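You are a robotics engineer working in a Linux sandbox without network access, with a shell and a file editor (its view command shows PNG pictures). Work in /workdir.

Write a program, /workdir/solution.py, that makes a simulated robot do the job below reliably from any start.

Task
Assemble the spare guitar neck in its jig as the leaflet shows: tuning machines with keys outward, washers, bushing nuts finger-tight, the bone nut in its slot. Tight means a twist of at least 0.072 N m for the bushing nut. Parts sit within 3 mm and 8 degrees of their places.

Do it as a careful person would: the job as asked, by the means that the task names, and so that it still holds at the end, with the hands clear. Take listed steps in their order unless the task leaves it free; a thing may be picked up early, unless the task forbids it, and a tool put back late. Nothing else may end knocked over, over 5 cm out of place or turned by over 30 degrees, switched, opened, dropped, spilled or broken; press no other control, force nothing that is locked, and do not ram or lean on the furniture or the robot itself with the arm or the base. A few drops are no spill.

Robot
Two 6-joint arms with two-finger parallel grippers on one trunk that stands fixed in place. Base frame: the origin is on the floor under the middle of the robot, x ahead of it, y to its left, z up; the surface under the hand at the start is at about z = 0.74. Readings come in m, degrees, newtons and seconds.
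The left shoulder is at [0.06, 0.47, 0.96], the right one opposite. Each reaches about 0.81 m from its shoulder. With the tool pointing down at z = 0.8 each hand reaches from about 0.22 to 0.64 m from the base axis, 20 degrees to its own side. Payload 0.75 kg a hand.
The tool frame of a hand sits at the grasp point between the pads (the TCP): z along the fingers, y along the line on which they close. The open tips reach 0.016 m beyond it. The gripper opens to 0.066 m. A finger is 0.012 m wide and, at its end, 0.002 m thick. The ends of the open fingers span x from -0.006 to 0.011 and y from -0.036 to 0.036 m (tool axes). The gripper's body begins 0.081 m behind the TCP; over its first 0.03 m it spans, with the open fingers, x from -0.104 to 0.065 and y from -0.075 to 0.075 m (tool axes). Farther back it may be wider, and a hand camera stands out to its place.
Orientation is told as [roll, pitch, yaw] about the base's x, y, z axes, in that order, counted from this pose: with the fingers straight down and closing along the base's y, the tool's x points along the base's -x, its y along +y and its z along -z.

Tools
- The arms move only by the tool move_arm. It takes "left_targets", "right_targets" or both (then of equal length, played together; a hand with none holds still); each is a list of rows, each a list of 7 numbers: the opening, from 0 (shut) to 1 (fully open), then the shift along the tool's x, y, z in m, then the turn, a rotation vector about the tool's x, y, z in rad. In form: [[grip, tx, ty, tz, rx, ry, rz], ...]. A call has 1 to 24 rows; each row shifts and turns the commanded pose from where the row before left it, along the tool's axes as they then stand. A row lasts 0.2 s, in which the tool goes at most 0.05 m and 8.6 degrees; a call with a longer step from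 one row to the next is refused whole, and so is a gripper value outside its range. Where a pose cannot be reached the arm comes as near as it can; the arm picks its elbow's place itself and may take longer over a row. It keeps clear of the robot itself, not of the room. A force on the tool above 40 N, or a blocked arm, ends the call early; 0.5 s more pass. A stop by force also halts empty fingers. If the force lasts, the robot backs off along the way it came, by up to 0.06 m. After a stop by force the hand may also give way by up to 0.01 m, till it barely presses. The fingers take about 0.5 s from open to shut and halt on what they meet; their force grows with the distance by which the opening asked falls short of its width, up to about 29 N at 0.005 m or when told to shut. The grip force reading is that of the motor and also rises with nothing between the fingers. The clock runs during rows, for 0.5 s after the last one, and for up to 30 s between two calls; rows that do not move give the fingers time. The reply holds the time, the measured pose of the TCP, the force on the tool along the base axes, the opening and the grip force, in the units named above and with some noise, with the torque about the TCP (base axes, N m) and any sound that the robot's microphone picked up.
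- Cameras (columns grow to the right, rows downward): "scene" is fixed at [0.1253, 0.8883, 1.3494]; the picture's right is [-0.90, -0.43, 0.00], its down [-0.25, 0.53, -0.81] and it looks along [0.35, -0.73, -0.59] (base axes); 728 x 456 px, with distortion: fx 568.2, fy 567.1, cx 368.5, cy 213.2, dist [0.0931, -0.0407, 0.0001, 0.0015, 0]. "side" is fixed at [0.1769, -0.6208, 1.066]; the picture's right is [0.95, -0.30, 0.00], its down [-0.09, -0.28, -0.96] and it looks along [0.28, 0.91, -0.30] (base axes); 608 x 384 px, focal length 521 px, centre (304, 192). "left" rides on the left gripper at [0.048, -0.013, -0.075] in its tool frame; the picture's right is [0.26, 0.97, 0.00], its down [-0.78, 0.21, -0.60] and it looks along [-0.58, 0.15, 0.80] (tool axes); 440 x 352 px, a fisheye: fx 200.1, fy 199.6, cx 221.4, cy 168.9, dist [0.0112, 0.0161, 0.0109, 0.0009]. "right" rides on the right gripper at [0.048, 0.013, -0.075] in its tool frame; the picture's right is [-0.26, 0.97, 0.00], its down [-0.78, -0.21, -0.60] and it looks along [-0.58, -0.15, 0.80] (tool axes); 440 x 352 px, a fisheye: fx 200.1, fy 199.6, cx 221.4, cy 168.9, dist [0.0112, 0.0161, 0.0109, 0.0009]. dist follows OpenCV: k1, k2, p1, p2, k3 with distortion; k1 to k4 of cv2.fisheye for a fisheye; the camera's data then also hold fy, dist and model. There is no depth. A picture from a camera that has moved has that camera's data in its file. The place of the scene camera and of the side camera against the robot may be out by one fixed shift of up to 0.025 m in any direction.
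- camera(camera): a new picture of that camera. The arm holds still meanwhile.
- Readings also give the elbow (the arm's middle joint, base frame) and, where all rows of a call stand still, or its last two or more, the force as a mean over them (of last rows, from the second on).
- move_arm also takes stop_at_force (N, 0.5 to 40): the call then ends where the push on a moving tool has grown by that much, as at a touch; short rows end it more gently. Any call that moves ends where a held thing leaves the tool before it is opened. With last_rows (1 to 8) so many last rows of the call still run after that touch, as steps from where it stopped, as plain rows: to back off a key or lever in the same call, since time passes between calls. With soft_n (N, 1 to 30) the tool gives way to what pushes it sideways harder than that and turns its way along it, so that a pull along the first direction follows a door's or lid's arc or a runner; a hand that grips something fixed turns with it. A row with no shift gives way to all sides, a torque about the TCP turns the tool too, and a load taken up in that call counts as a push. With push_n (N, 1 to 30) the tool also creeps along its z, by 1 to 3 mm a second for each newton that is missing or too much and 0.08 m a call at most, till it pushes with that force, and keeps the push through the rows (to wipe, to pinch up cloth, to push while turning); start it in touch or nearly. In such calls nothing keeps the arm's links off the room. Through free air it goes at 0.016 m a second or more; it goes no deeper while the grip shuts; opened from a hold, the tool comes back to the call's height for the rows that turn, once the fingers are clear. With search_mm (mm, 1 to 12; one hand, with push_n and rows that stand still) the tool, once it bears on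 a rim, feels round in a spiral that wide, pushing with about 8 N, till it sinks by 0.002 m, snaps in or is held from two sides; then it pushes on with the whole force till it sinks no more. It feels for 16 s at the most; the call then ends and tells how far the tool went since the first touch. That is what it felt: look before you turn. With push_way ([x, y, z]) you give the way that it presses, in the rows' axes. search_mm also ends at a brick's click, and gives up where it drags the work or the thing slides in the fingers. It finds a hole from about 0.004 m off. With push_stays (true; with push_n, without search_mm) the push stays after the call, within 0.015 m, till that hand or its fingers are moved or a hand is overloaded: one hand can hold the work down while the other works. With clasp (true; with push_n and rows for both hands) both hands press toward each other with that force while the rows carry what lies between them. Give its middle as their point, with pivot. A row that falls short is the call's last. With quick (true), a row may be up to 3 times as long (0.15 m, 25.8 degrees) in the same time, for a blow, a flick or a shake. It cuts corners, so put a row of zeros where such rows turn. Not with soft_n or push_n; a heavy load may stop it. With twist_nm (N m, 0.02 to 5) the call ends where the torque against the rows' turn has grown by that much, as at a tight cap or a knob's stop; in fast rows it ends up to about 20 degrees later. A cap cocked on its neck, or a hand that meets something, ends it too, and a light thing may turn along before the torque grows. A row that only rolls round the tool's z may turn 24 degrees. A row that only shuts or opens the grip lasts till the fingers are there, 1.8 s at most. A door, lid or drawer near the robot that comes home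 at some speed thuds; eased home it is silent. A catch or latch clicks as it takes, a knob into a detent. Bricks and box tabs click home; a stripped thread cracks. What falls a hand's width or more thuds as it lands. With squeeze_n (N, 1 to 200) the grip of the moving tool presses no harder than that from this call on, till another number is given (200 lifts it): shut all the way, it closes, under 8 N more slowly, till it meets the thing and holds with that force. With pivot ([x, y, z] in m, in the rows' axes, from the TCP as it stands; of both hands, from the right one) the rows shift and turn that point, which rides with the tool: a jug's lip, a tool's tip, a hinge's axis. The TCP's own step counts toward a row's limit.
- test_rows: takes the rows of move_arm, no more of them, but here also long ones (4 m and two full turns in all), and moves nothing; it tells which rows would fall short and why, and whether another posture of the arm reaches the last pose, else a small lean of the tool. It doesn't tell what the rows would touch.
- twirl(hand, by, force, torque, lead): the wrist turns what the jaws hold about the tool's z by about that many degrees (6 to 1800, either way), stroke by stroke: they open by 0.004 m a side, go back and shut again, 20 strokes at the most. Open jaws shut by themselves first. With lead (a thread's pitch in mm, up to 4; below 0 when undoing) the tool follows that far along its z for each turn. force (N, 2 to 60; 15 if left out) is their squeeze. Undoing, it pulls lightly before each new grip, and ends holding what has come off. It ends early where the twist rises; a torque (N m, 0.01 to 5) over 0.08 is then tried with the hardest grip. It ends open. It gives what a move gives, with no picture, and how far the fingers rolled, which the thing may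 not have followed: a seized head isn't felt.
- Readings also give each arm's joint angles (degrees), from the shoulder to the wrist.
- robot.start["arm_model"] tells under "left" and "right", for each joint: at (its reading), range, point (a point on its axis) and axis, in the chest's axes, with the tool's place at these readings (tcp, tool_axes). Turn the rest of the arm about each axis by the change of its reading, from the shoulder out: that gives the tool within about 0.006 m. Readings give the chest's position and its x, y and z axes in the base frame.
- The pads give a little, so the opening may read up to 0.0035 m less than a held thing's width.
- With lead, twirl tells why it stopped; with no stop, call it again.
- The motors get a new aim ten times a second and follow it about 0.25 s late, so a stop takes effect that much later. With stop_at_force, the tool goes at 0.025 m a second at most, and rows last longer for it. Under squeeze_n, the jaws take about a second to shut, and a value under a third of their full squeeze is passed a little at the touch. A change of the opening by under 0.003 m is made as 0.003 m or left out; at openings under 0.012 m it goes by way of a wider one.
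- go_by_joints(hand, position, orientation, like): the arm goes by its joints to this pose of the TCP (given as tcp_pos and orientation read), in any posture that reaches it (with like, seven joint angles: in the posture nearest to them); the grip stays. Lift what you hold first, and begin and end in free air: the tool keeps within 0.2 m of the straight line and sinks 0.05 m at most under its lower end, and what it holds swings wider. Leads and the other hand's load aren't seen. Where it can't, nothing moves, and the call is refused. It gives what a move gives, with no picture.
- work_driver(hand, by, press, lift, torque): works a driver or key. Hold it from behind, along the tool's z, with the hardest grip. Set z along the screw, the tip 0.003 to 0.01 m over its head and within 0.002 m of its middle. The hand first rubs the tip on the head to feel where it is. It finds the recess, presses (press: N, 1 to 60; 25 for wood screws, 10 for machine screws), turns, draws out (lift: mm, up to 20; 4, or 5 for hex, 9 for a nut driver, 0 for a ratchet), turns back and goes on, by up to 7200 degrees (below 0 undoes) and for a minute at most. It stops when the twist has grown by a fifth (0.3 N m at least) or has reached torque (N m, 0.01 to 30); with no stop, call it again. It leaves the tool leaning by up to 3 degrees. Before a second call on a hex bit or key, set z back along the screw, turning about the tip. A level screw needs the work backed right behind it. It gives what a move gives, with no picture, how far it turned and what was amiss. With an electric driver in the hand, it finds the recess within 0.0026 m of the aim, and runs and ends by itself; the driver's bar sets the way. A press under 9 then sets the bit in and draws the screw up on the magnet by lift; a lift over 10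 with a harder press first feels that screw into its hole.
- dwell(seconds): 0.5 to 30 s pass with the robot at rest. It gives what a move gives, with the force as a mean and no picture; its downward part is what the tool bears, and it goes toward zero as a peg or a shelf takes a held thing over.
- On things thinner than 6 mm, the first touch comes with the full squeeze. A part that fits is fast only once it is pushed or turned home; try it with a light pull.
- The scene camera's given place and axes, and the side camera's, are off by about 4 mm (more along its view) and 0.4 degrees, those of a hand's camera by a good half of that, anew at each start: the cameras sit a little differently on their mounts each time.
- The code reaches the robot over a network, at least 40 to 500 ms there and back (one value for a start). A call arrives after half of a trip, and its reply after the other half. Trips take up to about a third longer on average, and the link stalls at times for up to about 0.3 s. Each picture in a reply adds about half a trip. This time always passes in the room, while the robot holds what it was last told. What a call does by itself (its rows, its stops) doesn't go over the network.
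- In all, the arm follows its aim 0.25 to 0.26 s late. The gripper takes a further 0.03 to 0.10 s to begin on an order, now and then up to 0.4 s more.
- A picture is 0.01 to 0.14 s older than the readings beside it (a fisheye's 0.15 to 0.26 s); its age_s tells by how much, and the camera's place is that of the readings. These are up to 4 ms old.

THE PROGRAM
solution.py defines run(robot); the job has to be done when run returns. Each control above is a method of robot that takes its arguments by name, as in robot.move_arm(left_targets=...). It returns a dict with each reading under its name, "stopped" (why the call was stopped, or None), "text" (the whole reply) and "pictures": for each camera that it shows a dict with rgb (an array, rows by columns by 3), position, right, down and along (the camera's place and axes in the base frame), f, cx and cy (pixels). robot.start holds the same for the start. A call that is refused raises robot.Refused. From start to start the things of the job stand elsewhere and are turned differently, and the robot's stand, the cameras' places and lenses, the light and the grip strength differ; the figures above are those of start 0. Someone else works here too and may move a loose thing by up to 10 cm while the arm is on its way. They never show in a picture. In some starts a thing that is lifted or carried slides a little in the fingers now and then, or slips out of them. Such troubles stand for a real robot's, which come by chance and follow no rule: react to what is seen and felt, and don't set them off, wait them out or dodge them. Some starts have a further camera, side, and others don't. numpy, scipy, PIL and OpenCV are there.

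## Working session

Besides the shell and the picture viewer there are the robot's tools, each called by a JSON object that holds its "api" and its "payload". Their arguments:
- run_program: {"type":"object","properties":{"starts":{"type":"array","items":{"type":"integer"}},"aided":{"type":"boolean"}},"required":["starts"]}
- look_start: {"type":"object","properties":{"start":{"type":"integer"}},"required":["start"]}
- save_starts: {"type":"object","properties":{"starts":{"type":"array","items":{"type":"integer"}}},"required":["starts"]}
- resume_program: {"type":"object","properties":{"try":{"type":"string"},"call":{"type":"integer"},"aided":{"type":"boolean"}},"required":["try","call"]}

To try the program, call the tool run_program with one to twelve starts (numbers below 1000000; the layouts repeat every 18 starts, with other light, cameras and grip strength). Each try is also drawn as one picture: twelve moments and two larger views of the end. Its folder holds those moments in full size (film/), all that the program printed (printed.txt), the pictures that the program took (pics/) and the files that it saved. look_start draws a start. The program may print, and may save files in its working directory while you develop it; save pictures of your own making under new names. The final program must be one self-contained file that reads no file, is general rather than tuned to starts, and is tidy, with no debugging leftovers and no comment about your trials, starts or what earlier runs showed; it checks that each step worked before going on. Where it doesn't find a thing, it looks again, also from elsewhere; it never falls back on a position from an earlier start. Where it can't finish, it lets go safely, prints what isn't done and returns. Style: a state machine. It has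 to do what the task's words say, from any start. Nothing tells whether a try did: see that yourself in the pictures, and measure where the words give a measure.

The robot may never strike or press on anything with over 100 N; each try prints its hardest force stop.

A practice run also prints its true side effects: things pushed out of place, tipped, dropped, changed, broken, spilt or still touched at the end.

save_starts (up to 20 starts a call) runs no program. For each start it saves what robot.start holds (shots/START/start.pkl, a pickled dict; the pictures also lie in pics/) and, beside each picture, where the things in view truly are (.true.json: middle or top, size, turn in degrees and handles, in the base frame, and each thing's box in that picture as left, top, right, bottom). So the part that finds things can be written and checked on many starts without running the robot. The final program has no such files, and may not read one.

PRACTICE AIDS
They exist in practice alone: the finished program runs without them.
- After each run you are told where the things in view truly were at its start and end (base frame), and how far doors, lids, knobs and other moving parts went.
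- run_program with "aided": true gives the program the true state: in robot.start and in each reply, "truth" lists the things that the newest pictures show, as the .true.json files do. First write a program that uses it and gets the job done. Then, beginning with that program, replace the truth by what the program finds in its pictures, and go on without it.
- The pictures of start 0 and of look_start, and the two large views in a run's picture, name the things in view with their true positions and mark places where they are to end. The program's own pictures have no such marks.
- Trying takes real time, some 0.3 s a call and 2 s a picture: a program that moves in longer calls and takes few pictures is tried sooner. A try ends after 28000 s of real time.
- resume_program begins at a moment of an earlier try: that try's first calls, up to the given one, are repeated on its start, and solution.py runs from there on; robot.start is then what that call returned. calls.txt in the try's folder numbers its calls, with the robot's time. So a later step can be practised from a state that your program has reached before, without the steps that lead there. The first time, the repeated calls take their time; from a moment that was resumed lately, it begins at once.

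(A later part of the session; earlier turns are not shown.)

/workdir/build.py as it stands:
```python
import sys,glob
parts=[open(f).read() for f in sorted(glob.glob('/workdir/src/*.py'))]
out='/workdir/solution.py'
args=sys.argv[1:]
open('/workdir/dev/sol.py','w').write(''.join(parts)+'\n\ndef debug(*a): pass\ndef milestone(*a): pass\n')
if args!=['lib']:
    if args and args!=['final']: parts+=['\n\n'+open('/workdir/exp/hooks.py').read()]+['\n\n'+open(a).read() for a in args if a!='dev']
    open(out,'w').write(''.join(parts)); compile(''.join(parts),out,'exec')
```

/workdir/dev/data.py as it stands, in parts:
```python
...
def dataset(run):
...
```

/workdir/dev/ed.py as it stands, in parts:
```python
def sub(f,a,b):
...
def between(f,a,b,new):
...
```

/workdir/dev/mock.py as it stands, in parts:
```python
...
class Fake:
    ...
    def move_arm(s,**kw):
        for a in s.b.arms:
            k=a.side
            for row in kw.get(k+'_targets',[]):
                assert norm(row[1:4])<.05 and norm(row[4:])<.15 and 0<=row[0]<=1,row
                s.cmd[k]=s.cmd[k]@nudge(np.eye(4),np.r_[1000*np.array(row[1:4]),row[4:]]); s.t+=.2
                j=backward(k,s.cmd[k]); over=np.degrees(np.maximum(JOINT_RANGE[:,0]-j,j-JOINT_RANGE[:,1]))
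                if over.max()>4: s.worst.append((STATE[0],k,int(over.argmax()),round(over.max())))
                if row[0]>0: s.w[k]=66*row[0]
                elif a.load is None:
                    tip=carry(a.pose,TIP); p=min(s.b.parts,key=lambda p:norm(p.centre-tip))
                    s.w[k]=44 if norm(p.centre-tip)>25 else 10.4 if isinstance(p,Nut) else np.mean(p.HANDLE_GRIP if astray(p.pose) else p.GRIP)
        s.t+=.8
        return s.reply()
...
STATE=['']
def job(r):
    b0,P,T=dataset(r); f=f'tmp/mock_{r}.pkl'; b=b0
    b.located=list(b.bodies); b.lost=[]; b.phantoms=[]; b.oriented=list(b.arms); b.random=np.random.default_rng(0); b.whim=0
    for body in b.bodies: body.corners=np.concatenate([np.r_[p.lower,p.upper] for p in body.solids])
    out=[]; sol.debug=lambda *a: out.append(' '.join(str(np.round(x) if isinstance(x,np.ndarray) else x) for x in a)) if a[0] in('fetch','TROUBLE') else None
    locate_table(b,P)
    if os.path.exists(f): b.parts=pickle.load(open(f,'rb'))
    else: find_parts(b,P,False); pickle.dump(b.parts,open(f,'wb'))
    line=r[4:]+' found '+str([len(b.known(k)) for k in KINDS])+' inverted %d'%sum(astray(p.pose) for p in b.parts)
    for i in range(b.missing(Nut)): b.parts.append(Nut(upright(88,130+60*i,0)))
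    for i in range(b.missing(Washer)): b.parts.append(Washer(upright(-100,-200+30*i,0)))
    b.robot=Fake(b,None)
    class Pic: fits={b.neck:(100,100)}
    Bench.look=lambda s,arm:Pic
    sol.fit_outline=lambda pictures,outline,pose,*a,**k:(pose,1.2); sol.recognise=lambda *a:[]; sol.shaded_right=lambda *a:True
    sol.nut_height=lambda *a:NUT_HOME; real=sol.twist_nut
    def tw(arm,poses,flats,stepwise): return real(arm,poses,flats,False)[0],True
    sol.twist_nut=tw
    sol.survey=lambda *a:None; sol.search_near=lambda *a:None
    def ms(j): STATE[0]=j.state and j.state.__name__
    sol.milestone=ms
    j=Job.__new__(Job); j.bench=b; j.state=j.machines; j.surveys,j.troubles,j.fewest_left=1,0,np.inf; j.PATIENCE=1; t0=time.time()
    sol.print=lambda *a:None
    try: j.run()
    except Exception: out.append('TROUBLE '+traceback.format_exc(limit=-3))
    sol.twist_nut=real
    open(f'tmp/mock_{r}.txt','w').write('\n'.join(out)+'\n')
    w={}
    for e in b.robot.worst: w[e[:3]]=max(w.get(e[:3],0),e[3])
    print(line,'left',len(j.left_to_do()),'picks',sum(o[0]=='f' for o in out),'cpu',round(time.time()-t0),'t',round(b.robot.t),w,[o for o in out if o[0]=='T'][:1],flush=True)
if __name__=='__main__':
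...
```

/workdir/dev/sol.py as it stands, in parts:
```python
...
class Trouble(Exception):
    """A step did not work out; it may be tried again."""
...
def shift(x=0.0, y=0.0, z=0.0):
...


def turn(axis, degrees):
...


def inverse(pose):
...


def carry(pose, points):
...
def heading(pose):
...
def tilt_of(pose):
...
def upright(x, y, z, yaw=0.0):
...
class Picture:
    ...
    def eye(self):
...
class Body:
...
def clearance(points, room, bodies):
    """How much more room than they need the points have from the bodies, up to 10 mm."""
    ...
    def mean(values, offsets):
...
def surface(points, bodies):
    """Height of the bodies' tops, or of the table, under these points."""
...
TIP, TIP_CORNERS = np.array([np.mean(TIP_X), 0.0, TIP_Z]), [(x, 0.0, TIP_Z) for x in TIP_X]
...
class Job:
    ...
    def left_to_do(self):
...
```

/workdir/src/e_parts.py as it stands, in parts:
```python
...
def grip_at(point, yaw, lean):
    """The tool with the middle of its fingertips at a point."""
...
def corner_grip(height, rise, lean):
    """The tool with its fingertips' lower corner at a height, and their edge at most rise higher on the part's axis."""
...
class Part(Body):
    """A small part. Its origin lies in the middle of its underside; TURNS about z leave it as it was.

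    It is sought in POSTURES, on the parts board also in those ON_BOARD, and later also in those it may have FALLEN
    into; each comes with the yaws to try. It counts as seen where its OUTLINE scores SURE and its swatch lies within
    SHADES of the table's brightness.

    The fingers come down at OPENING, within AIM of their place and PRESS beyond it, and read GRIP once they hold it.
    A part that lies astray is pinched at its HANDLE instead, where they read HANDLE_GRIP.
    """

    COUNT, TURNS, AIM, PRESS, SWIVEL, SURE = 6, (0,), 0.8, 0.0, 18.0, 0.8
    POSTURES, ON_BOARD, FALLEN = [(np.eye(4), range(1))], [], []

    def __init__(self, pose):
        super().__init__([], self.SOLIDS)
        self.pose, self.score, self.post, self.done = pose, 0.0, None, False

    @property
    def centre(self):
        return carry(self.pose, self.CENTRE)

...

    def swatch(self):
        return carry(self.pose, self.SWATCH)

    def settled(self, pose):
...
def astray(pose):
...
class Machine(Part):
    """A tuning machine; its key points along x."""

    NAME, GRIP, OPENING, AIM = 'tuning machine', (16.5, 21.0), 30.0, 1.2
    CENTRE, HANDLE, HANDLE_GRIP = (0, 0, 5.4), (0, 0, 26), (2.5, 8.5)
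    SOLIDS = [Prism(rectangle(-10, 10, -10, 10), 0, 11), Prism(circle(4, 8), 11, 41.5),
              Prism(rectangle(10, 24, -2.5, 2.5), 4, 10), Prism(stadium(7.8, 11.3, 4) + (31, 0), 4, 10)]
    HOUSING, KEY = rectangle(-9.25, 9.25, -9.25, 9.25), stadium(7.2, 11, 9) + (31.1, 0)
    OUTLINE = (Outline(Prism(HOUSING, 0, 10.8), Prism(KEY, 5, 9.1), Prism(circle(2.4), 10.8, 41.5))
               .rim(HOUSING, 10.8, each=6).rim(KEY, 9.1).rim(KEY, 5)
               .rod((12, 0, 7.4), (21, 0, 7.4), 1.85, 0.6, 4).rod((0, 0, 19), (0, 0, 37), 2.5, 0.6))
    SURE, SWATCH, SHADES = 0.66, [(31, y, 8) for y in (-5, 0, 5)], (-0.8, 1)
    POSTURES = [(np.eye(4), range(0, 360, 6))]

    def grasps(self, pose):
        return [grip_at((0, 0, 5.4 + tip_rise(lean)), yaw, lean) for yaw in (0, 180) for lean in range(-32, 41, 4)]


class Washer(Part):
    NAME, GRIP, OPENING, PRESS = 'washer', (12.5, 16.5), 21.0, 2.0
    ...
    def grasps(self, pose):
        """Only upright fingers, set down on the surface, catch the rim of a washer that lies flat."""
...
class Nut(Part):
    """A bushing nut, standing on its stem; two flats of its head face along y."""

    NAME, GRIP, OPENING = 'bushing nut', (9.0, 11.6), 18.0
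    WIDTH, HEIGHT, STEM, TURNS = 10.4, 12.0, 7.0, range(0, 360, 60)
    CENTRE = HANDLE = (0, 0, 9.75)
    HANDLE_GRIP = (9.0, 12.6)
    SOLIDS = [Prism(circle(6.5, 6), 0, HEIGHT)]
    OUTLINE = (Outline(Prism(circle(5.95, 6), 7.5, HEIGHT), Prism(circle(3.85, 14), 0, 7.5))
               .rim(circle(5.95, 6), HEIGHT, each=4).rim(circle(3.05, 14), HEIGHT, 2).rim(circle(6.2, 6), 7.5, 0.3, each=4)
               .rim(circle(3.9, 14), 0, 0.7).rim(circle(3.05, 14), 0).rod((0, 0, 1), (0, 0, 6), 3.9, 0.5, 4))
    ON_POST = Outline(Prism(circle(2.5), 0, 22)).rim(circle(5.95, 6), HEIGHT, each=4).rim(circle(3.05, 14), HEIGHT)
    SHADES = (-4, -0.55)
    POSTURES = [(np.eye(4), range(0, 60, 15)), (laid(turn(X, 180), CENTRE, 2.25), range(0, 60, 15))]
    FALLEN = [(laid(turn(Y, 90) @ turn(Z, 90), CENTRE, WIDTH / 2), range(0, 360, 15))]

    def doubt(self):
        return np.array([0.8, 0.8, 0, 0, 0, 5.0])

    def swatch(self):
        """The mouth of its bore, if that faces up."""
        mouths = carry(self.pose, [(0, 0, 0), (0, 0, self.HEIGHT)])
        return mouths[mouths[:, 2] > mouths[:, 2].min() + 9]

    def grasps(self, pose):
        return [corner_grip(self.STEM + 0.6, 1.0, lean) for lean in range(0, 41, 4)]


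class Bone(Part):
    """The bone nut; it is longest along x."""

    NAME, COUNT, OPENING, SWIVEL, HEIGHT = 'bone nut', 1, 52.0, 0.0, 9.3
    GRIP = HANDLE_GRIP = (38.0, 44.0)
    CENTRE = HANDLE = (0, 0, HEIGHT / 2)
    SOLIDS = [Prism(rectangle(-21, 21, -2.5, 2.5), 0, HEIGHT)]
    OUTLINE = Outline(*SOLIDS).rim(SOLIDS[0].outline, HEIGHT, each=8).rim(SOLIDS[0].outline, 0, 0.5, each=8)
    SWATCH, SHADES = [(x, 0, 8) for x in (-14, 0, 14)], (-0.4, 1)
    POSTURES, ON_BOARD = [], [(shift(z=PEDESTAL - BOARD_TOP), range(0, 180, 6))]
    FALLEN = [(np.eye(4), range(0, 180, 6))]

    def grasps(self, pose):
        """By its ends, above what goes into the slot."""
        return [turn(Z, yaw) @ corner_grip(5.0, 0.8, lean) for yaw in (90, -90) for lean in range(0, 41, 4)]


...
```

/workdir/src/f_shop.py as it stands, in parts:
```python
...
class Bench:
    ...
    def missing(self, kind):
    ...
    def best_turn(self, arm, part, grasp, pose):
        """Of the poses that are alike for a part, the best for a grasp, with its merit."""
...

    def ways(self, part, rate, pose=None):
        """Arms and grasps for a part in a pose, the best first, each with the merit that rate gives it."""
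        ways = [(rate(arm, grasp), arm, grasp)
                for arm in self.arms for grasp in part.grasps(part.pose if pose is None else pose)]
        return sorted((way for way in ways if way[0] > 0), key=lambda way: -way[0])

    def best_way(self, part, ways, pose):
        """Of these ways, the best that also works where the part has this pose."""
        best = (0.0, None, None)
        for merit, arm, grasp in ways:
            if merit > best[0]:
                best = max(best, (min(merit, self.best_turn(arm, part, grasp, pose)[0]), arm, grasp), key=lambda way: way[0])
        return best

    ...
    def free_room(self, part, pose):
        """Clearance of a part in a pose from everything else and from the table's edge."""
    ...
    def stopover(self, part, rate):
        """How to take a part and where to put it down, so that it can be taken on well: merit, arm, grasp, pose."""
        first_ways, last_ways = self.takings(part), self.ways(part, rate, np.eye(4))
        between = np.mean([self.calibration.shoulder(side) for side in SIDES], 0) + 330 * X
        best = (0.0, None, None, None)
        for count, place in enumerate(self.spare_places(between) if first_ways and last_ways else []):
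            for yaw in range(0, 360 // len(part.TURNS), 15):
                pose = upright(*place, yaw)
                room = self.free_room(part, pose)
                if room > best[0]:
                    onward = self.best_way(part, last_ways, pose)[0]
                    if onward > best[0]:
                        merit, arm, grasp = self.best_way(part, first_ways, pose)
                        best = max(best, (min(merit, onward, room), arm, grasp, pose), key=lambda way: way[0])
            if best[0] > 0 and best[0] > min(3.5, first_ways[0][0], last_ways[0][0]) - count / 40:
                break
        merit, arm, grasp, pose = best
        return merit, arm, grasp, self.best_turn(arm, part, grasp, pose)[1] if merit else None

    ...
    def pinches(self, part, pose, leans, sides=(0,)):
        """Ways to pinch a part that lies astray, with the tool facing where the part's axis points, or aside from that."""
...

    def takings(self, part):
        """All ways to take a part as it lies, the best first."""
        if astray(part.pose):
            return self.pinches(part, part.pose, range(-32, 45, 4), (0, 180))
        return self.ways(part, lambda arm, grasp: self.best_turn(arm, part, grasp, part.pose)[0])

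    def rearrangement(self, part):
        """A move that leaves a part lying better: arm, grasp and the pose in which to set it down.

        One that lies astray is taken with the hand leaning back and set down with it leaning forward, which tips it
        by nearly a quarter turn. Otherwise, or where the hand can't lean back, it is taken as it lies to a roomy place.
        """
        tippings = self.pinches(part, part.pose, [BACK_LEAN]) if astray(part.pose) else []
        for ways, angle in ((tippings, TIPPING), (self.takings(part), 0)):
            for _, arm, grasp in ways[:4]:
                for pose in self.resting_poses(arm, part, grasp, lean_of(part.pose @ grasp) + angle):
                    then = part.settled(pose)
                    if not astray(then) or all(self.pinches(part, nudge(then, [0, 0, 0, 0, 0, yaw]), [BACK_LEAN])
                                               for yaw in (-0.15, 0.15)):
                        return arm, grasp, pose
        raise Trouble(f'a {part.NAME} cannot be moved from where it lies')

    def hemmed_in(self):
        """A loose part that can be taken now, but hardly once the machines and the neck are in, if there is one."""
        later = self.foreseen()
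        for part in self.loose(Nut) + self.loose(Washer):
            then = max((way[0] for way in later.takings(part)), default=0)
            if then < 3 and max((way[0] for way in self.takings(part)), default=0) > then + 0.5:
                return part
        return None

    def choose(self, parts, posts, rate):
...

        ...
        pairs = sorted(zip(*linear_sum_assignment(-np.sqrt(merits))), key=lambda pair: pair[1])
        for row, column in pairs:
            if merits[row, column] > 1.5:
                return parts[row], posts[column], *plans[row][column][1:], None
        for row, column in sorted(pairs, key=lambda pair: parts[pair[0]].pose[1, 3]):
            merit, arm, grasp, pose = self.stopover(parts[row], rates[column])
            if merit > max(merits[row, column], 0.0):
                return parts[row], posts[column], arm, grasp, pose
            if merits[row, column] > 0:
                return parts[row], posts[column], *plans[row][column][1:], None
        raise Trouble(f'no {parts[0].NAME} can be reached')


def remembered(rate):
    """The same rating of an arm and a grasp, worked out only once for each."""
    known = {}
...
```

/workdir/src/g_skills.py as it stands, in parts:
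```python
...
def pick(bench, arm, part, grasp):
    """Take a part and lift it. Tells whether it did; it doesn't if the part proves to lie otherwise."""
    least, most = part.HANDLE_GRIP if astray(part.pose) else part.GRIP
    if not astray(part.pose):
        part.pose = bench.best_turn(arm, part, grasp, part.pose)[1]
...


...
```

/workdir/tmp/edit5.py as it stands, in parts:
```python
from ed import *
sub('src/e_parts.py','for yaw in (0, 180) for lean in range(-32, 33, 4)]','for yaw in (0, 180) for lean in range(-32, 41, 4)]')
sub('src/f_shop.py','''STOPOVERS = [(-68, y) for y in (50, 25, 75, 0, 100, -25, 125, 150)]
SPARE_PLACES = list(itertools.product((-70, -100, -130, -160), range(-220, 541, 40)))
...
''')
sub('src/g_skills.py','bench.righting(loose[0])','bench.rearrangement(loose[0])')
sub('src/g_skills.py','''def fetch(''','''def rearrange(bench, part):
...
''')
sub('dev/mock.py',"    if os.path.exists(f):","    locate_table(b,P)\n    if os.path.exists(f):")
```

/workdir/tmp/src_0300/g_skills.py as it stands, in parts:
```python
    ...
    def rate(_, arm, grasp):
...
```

```bash
cd /workdir; cat > tmp/edit6.py <<'EOF'
from ed import *
sub('src/e_parts.py','''    The fingers come down at OPENING, within AIM of their place and PRESS beyond it, and read GRIP once they hold it.
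    A part that lies astray is pinched at its HANDLE instead, where they read HANDLE_GRIP.
''','''    The fingers come down at OPENING, within AIM of their place and PRESS beyond it, and read GRIP once they hold it.
    Its MAKESHIFTS are grasps that will do only for moving it. If it lies astray, it is pinched at its HANDLE.
''')
sub('src/e_parts.py','''    POSTURES, ON_BOARD, FALLEN = [(np.eye(4), range(1))], [], []
''','''    POSTURES, ON_BOARD, FALLEN, MAKESHIFTS = [(np.eye(4), range(1))], [], [], []
''')
sub('src/e_parts.py','''    def swatch(self):
        return carry(self.pose, self.SWATCH)
''','''    def grip(self, grasp):
        return self.GRIP

    def swatch(self):
        return carry(self.pose, self.SWATCH)
''')
sub('src/e_parts.py','''    CENTRE, HANDLE, HANDLE_GRIP = (0, 0, 5.4), (0, 0, 26), (2.5, 8.5)
''','''    CENTRE, HANDLE, POST_GRIP = (0, 0, 5.4), (0, 0, 26), (2.5, 8.5)
''')
sub('src/e_parts.py','''    POSTURES = [(np.eye(4), range(0, 360, 6))]

''','''    POSTURES = [(np.eye(4), range(0, 360, 6))]
    MAKESHIFTS = [grip_at((0, 0, 22), yaw, lean) for yaw in range(0, 360, 30) for lean in range(-24, 37, 12)]

    def grip(self, grasp):
        return self.POST_GRIP if carry(grasp, TIP)[2] > 15 else self.GRIP

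''')
sub('src/e_parts.py',"'bushing nut', (9.0, 11.6), 18.0","'bushing nut', (9.0, 12.6), 18.0")
sub('src/e_parts.py','''    HANDLE_GRIP = (9.0, 12.6)
''','')
sub('src/e_parts.py','''range(0, 360, 15))]

    def doubt(self):
        return np.array([0.8, 0.8, 0, 0, 0, 5.0])''','''range(0, 360, 15))]
    MAKESHIFTS = [turn(Z, yaw) @ corner_grip(7.6, 1.0, lean) for yaw in (-20, 0, 20) for lean in range(-32, 41, 8)]

    def doubt(self):
        return np.array([0.8, 0.8, 0, 0, 0, 5.0])''')
sub('src/e_parts.py','''    NAME, COUNT, OPENING, SWIVEL, HEIGHT = 'bone nut', 1, 52.0, 0.0, 9.3
    GRIP = HANDLE_GRIP = (38.0, 44.0)
''','''    NAME, COUNT, GRIP, OPENING, SWIVEL, HEIGHT = 'bone nut', 1, (38.0, 44.0), 52.0, 0.0, 9.3
''')
sub('src/g_skills.py','''    least, most = part.HANDLE_GRIP if astray(part.pose) else part.GRIP
''','''    least, most = part.grip(grasp)
''')
between('src/f_shop.py','    def takings(','    def rearrangement(','''    def takings(self, part, makeshifts=True):
        """All ways to take a part as it lies, the best first."""
        if astray(part.pose):
            return self.pinches(part, part.pose, range(-32, 45, 4), (0, 180))
        ways = self.ways(part, lambda arm, grasp: self.best_turn(arm, part, grasp, part.pose)[0])
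        if makeshifts and max((way[0] for way in ways), default=0) < 4:
            ways += self.ways(part, lambda arm, grasp: 0.8 * self.best_turn(arm, part, grasp, part.pose)[0], part.MAKESHIFTS)
        return sorted(ways, key=lambda way: -way[0])

''')
between('src/f_shop.py','    def ways(','    def best_way(','''    def ways(self, part, rate, grasps=None):
        """Arms and grasps for a part, the best first, each with the merit that rate gives it."""
        ways = [(rate(arm, grasp), arm, grasp)
                for arm in self.arms for grasp in (part.grasps(part.pose) if grasps is None else grasps)]
        return sorted((way for way in ways if way[0] > 0), key=lambda way: -way[0])

''')
sub('src/f_shop.py','self.ways(part, rate, np.eye(4))','self.ways(part, rate, part.grasps(np.eye(4)))')
sub('src/f_shop.py','for way in later.takings(part))','for way in later.takings(part, False))')
between('src/f_shop.py','        for row, column in pairs:','        raise Trouble(f\'no {parts[0]','''        for row, column in pairs:
            if merits[row, column] > 2.5:
                return parts[row], posts[column], *plans[row][column][1:], None
        row, column = np.unravel_index(merits.argmax(), merits.shape)
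        best = (merits[row, column], parts[row], posts[column], *plans[row][column][1:], None)
        for row in sorted(range(len(parts)), key=lambda row: -parts[row].pose[1, 3]):
            column = dict(pairs).get(row, 0)
            merit, *move = self.stopover(parts[row], rates[column])
            best = max(best, (0.7 * merit, parts[row], posts[column], *move), key=lambda plan: plan[0])
            if best[0] > 2:
                break
        if best[0] > 0:
            return best[1:]
''')
sub('dev/mock.py',"np.mean(p.HANDLE_GRIP if astray(p.pose) else p.GRIP)","np.mean(p.grip(inverse(p.pose)@a.pose))")
sub('dev/mock.py',"def job(r):\n    b0,P,T=dataset(r);","def job(r):\n    r,seed=(r.split(':')+[''])[:2]\n    b0,P,T=dataset(r);")
sub('dev/mock.py',"    line=r[4:]+","""    if seed:
        R=np.random.default_rng(int(seed)); b.parts=[p for p in b.parts if isinstance(p,(Washer,Bone))]; r+='_'+seed
        while b.missing(Machine):
            p=Machine(upright(R.uniform(-195,-50),R.uniform(-130,605),0,R.uniform(0,360)))
            if b.free_room(p,p.pose)>-1 and clearance(carry(p.pose,p.corners),12,b.parts)>0: b.parts.append(p)
        while b.missing(Nut):
            pose=upright(R.uniform(-207,91),R.uniform(-204,416),0,R.uniform(0,60)); pose[2,3]=surface(pose[:3,3],[b.board])
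            p=Nut(pose@Nut.POSTURES[int(R.random()<.15)][0])
            if b.free_room(p,shift(z=2.1)@p.pose)>-0.5 and clearance(carry(p.pose,p.corners),8,b.parts)>0: b.parts.append(p)
    line=r[4:]+""")
sub('dev/mock.py',"[o for o in out if o[0]=='T'][:1],","[o for o in out if o[0]=='T'][:1],[(p.NAME[:2],*p.pose[:2,3].round().tolist(),round(heading(p.pose)),round(tilt_of(p.pose))) for p in b.parts if not p.done][:4] if len(j.left_to_do()) else '',")
EOF
dev/py tmp/edit6.py; python3 build.py lib;  time timeout 570 dev/py dev/mock.py 049_start174 049_start56 049_start193 048_start11:1 048_start11:2 048_start23:3 049_start116:4 049_start154:5 048_start11:6 049_start76:7 049_start193:8 049_start96:9
```

```text
start56 found [6, 1, 6, 6] inverted 0 left 0 picks 26 cpu 38 t 1129 {('machines', 'left', 4): 5} [] 
start174 found [6, 1, 6, 6] inverted 1 left 0 picks 28 cpu 43 t 1213 {('nuts', 'left', 3): 12} [] 
start11_1 found [6, 1, 6, 6] inverted 2 left 2 picks 23 cpu 46 t 984 {} ["TROUBLE nuts Trouble('a bushing nut cannot be moved from where it lies')"] [('bo', -135.0, -78.0, 0, 0), ('bu', 60.0, 58.0, 35, 180)]
start193 found [6, 1, 6, 6] inverted 2 left 0 picks 30 cpu 66 t 1209 {} [] 
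start11_2 found [6, 1, 6, 6] inverted 0 left 0 picks 26 cpu 40 t 1135 {} [] 
start23_3 found [6, 1, 6, 6] inverted 0 left 0 picks 23 cpu 26 t 967 {} [] 
start116_4 found [6, 1, 6, 6] inverted 0 left 0 picks 25 cpu 31 t 1033 {} [] 
start154_5 found [6, 1, 6, 6] inverted 1 left 0 picks 24 cpu 32 t 1081 {('', 'left', 4): 5} [] 
start76_7 found [6, 1, 6, 6] inverted 0 left 0 picks 24 cpu 36 t 1063 {} [] 
start11_6 found [6, 1, 6, 6] inverted 1 left 0 picks 26 cpu 41 t 1103 {} [] 
start193_8 found [6, 1, 6, 6] inverted 0 left 0 picks 25 cpu 40 t 1045 {('', 'left', 1): 5} [] 
start96_9 found [6, 1, 6, 6] inverted 2 left 0 picks 28 cpu 64 t 1191 {('nuts', 'left', 3): 11} [] 
real	4m45.892s
user	8m52.183s
sys	0m6.282s
```

```bash
cd /workdir && ls && wc -l src/*.py && cat exp/hooks.py
```

```text
build.py
dev
exp
pics
runs
shots
solution.py
src
start0
tmp
   216 src/a_geometry.py
   279 src/b_kit.py
   292 src/c_hand.py
   297 src/d_arm.py
   252 src/e_parts.py
   245 src/f_shop.py
   213 src/g_skills.py
   143 src/h_neck.py
   167 src/i_fasten.py
    64 src/j_bone.py
   129 src/k_survey.py
    81 src/l_finder.py
   129 src/m_job.py
  2507 total
# ---- development hooks (not part of the final program)
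import pickle, traceback
LOG=[]; TAG=['']
np.set_printoptions(precision=2,suppress=True,linewidth=200)
def _slim(r): return {k:v for k,v in r.items() if k not in('text','pictures','arm_model')}
class Spy:
    def __init__(s,robot): s._r=robot; s.start=robot.start; s.Refused=robot.Refused; s.n=0; s.origin=None; s.clock=0; s.truth=robot.start.get('truth'); LOG.append(dict(kind='start',reply={k:v for k,v in robot.start.items() if k!='text'}))
    def __getattr__(s,name):
        f=getattr(s._r,name)
        def call(**kw):
            r=f(**kw); s.n+=1; s.clock=r.get('clock',s.clock); s.truth=r.get('truth') or s.truth
            e=dict(kind=name,n=s.n,args=kw,reply=_slim(r),tag=TAG[0],clock=s.clock)
            if name=='camera': e['data']=r['pictures'][kw['camera']]
            elif r.get('stopped') or set(kw)&{'push_n','search_mm','twist_nm'} or name not in('move_arm','go_by_joints') or 'sound' in r.get('text',''): e['text']=r.get('text')
            LOG.append(e); return r
        return call
_pic=Arm.picture
def _picture(self):
    p=_pic(self); LOG[-1].update(side=self.side,joints=self.joints,opening=self.opening,live=p); return p
Arm.picture=_picture
_send=Arm.send
def _send2(self,rows,**kw):
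    try: _send(self,rows,**kw)
    finally: LOG[-1].update(side=self.side,command=self.command,joints=self.joints,ways=self.ways.copy(),pose=self.pose)
Arm.send=_send2
_anchor=Arm.anchor
def _anchor2(self,c):
    _anchor(self,c); LOG[-1].update(side=self.side,command=self.command,joints=self.joints,ways=self.ways.copy(),pose=self.pose)
Arm.anchor=_anchor2
def save_log():
    for e in LOG:
        if 'live' in e:
            p=e.pop('live'); e['pose']=p.pose; e['clear']=np.packbits(p.clear)
    pickle.dump(LOG,open('log.pkl','wb'))
def note(**kw): LOG.append(dict(kind='note',tag=TAG[0],**kw))
_real_run=globals().get('run')
def run(robot):
    try: (globals().get('experiment') or _real_run)(Spy(robot))
    except BaseException as e: print('CRASH',repr(e),[(f.name,f.lineno) for f in traceback.extract_tb(e.__traceback__)])
    finally: save_log()

import sys as _sys, types as _types, io as _io
def _register():
    m=_types.ModuleType('sol'); m.__dict__.update(globals()); _sys.modules['sol']=m
    for v in list(globals().values()):
        if isinstance(v,type) and v.__module__ in(__name__,'builtins') and v.__name__ in globals() and v not in(int,float,str):
            try: v.__module__='sol'
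            except TypeError: pass
def checkpoint(robot,state,name=''):
    _register()
    class P(pickle.Pickler):
        def persistent_id(s,o): return 'robot' if o is robot else None
    with open('state_%d.pkl'%robot.n,'wb') as f: P(f).dump((state,robot.n,robot.origin))
    print('== checkpoint',name,'call',robot.n,'t=%.0f'%robot.clock)
def restore(robot,path):
    _register()
    class U(pickle.Unpickler):
        def persistent_load(s,p): return robot
    state,robot.n,robot.origin=U(open(path,'rb')).load(); return state
def true_things(robot,name):
    if robot.origin is None:
        t=[t for t in robot.start['truth'] if t['name']=='guitar neck'][0]
        robot.origin=np.round((np.array(t['centre'])*1000-[633,215,0])/50)*50+[517.1,-25.25,0]; robot.origin[2]=740
    return [dict(t,pose=upright(*(np.array(t['centre'])*1000-robot.origin),t['yaw'])) for t in robot.truth if t['name']==name]
def debug(*a):
    t=' '.join(str(np.round(x,1) if isinstance(x,(np.ndarray,float)) and a[0]!='sight' else x) for x in a)
    n=next((e['n'] for e in LOG[::-1] if 'n' in e),0)
    with open('debug.txt','a') as f: f.write('%d %s\n'%(n,t))

_last=[None]
def milestone(job):
    robot=job.bench.robot; key=(len(job.left_to_do()),job.state and job.state.__name__,job.troubles)
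    TAG[0]=str(key[1])
    if key!=_last[0] and job.state and robot.n!=getattr(job,'_n',None):
        job._n=robot.n; _register()
        class P(pickle.Pickler):
            def persistent_id(s,o): return 'robot' if o is robot else None
        with open('state_%d.pkl'%robot.n,'wb') as f: P(f).dump((job,robot.n,robot.origin))
        debug('== state',key,'t=%.0f'%robot.clock)
    _last[0]=key
    if STOP and STOP(job): job.state=None
STOP=None
```

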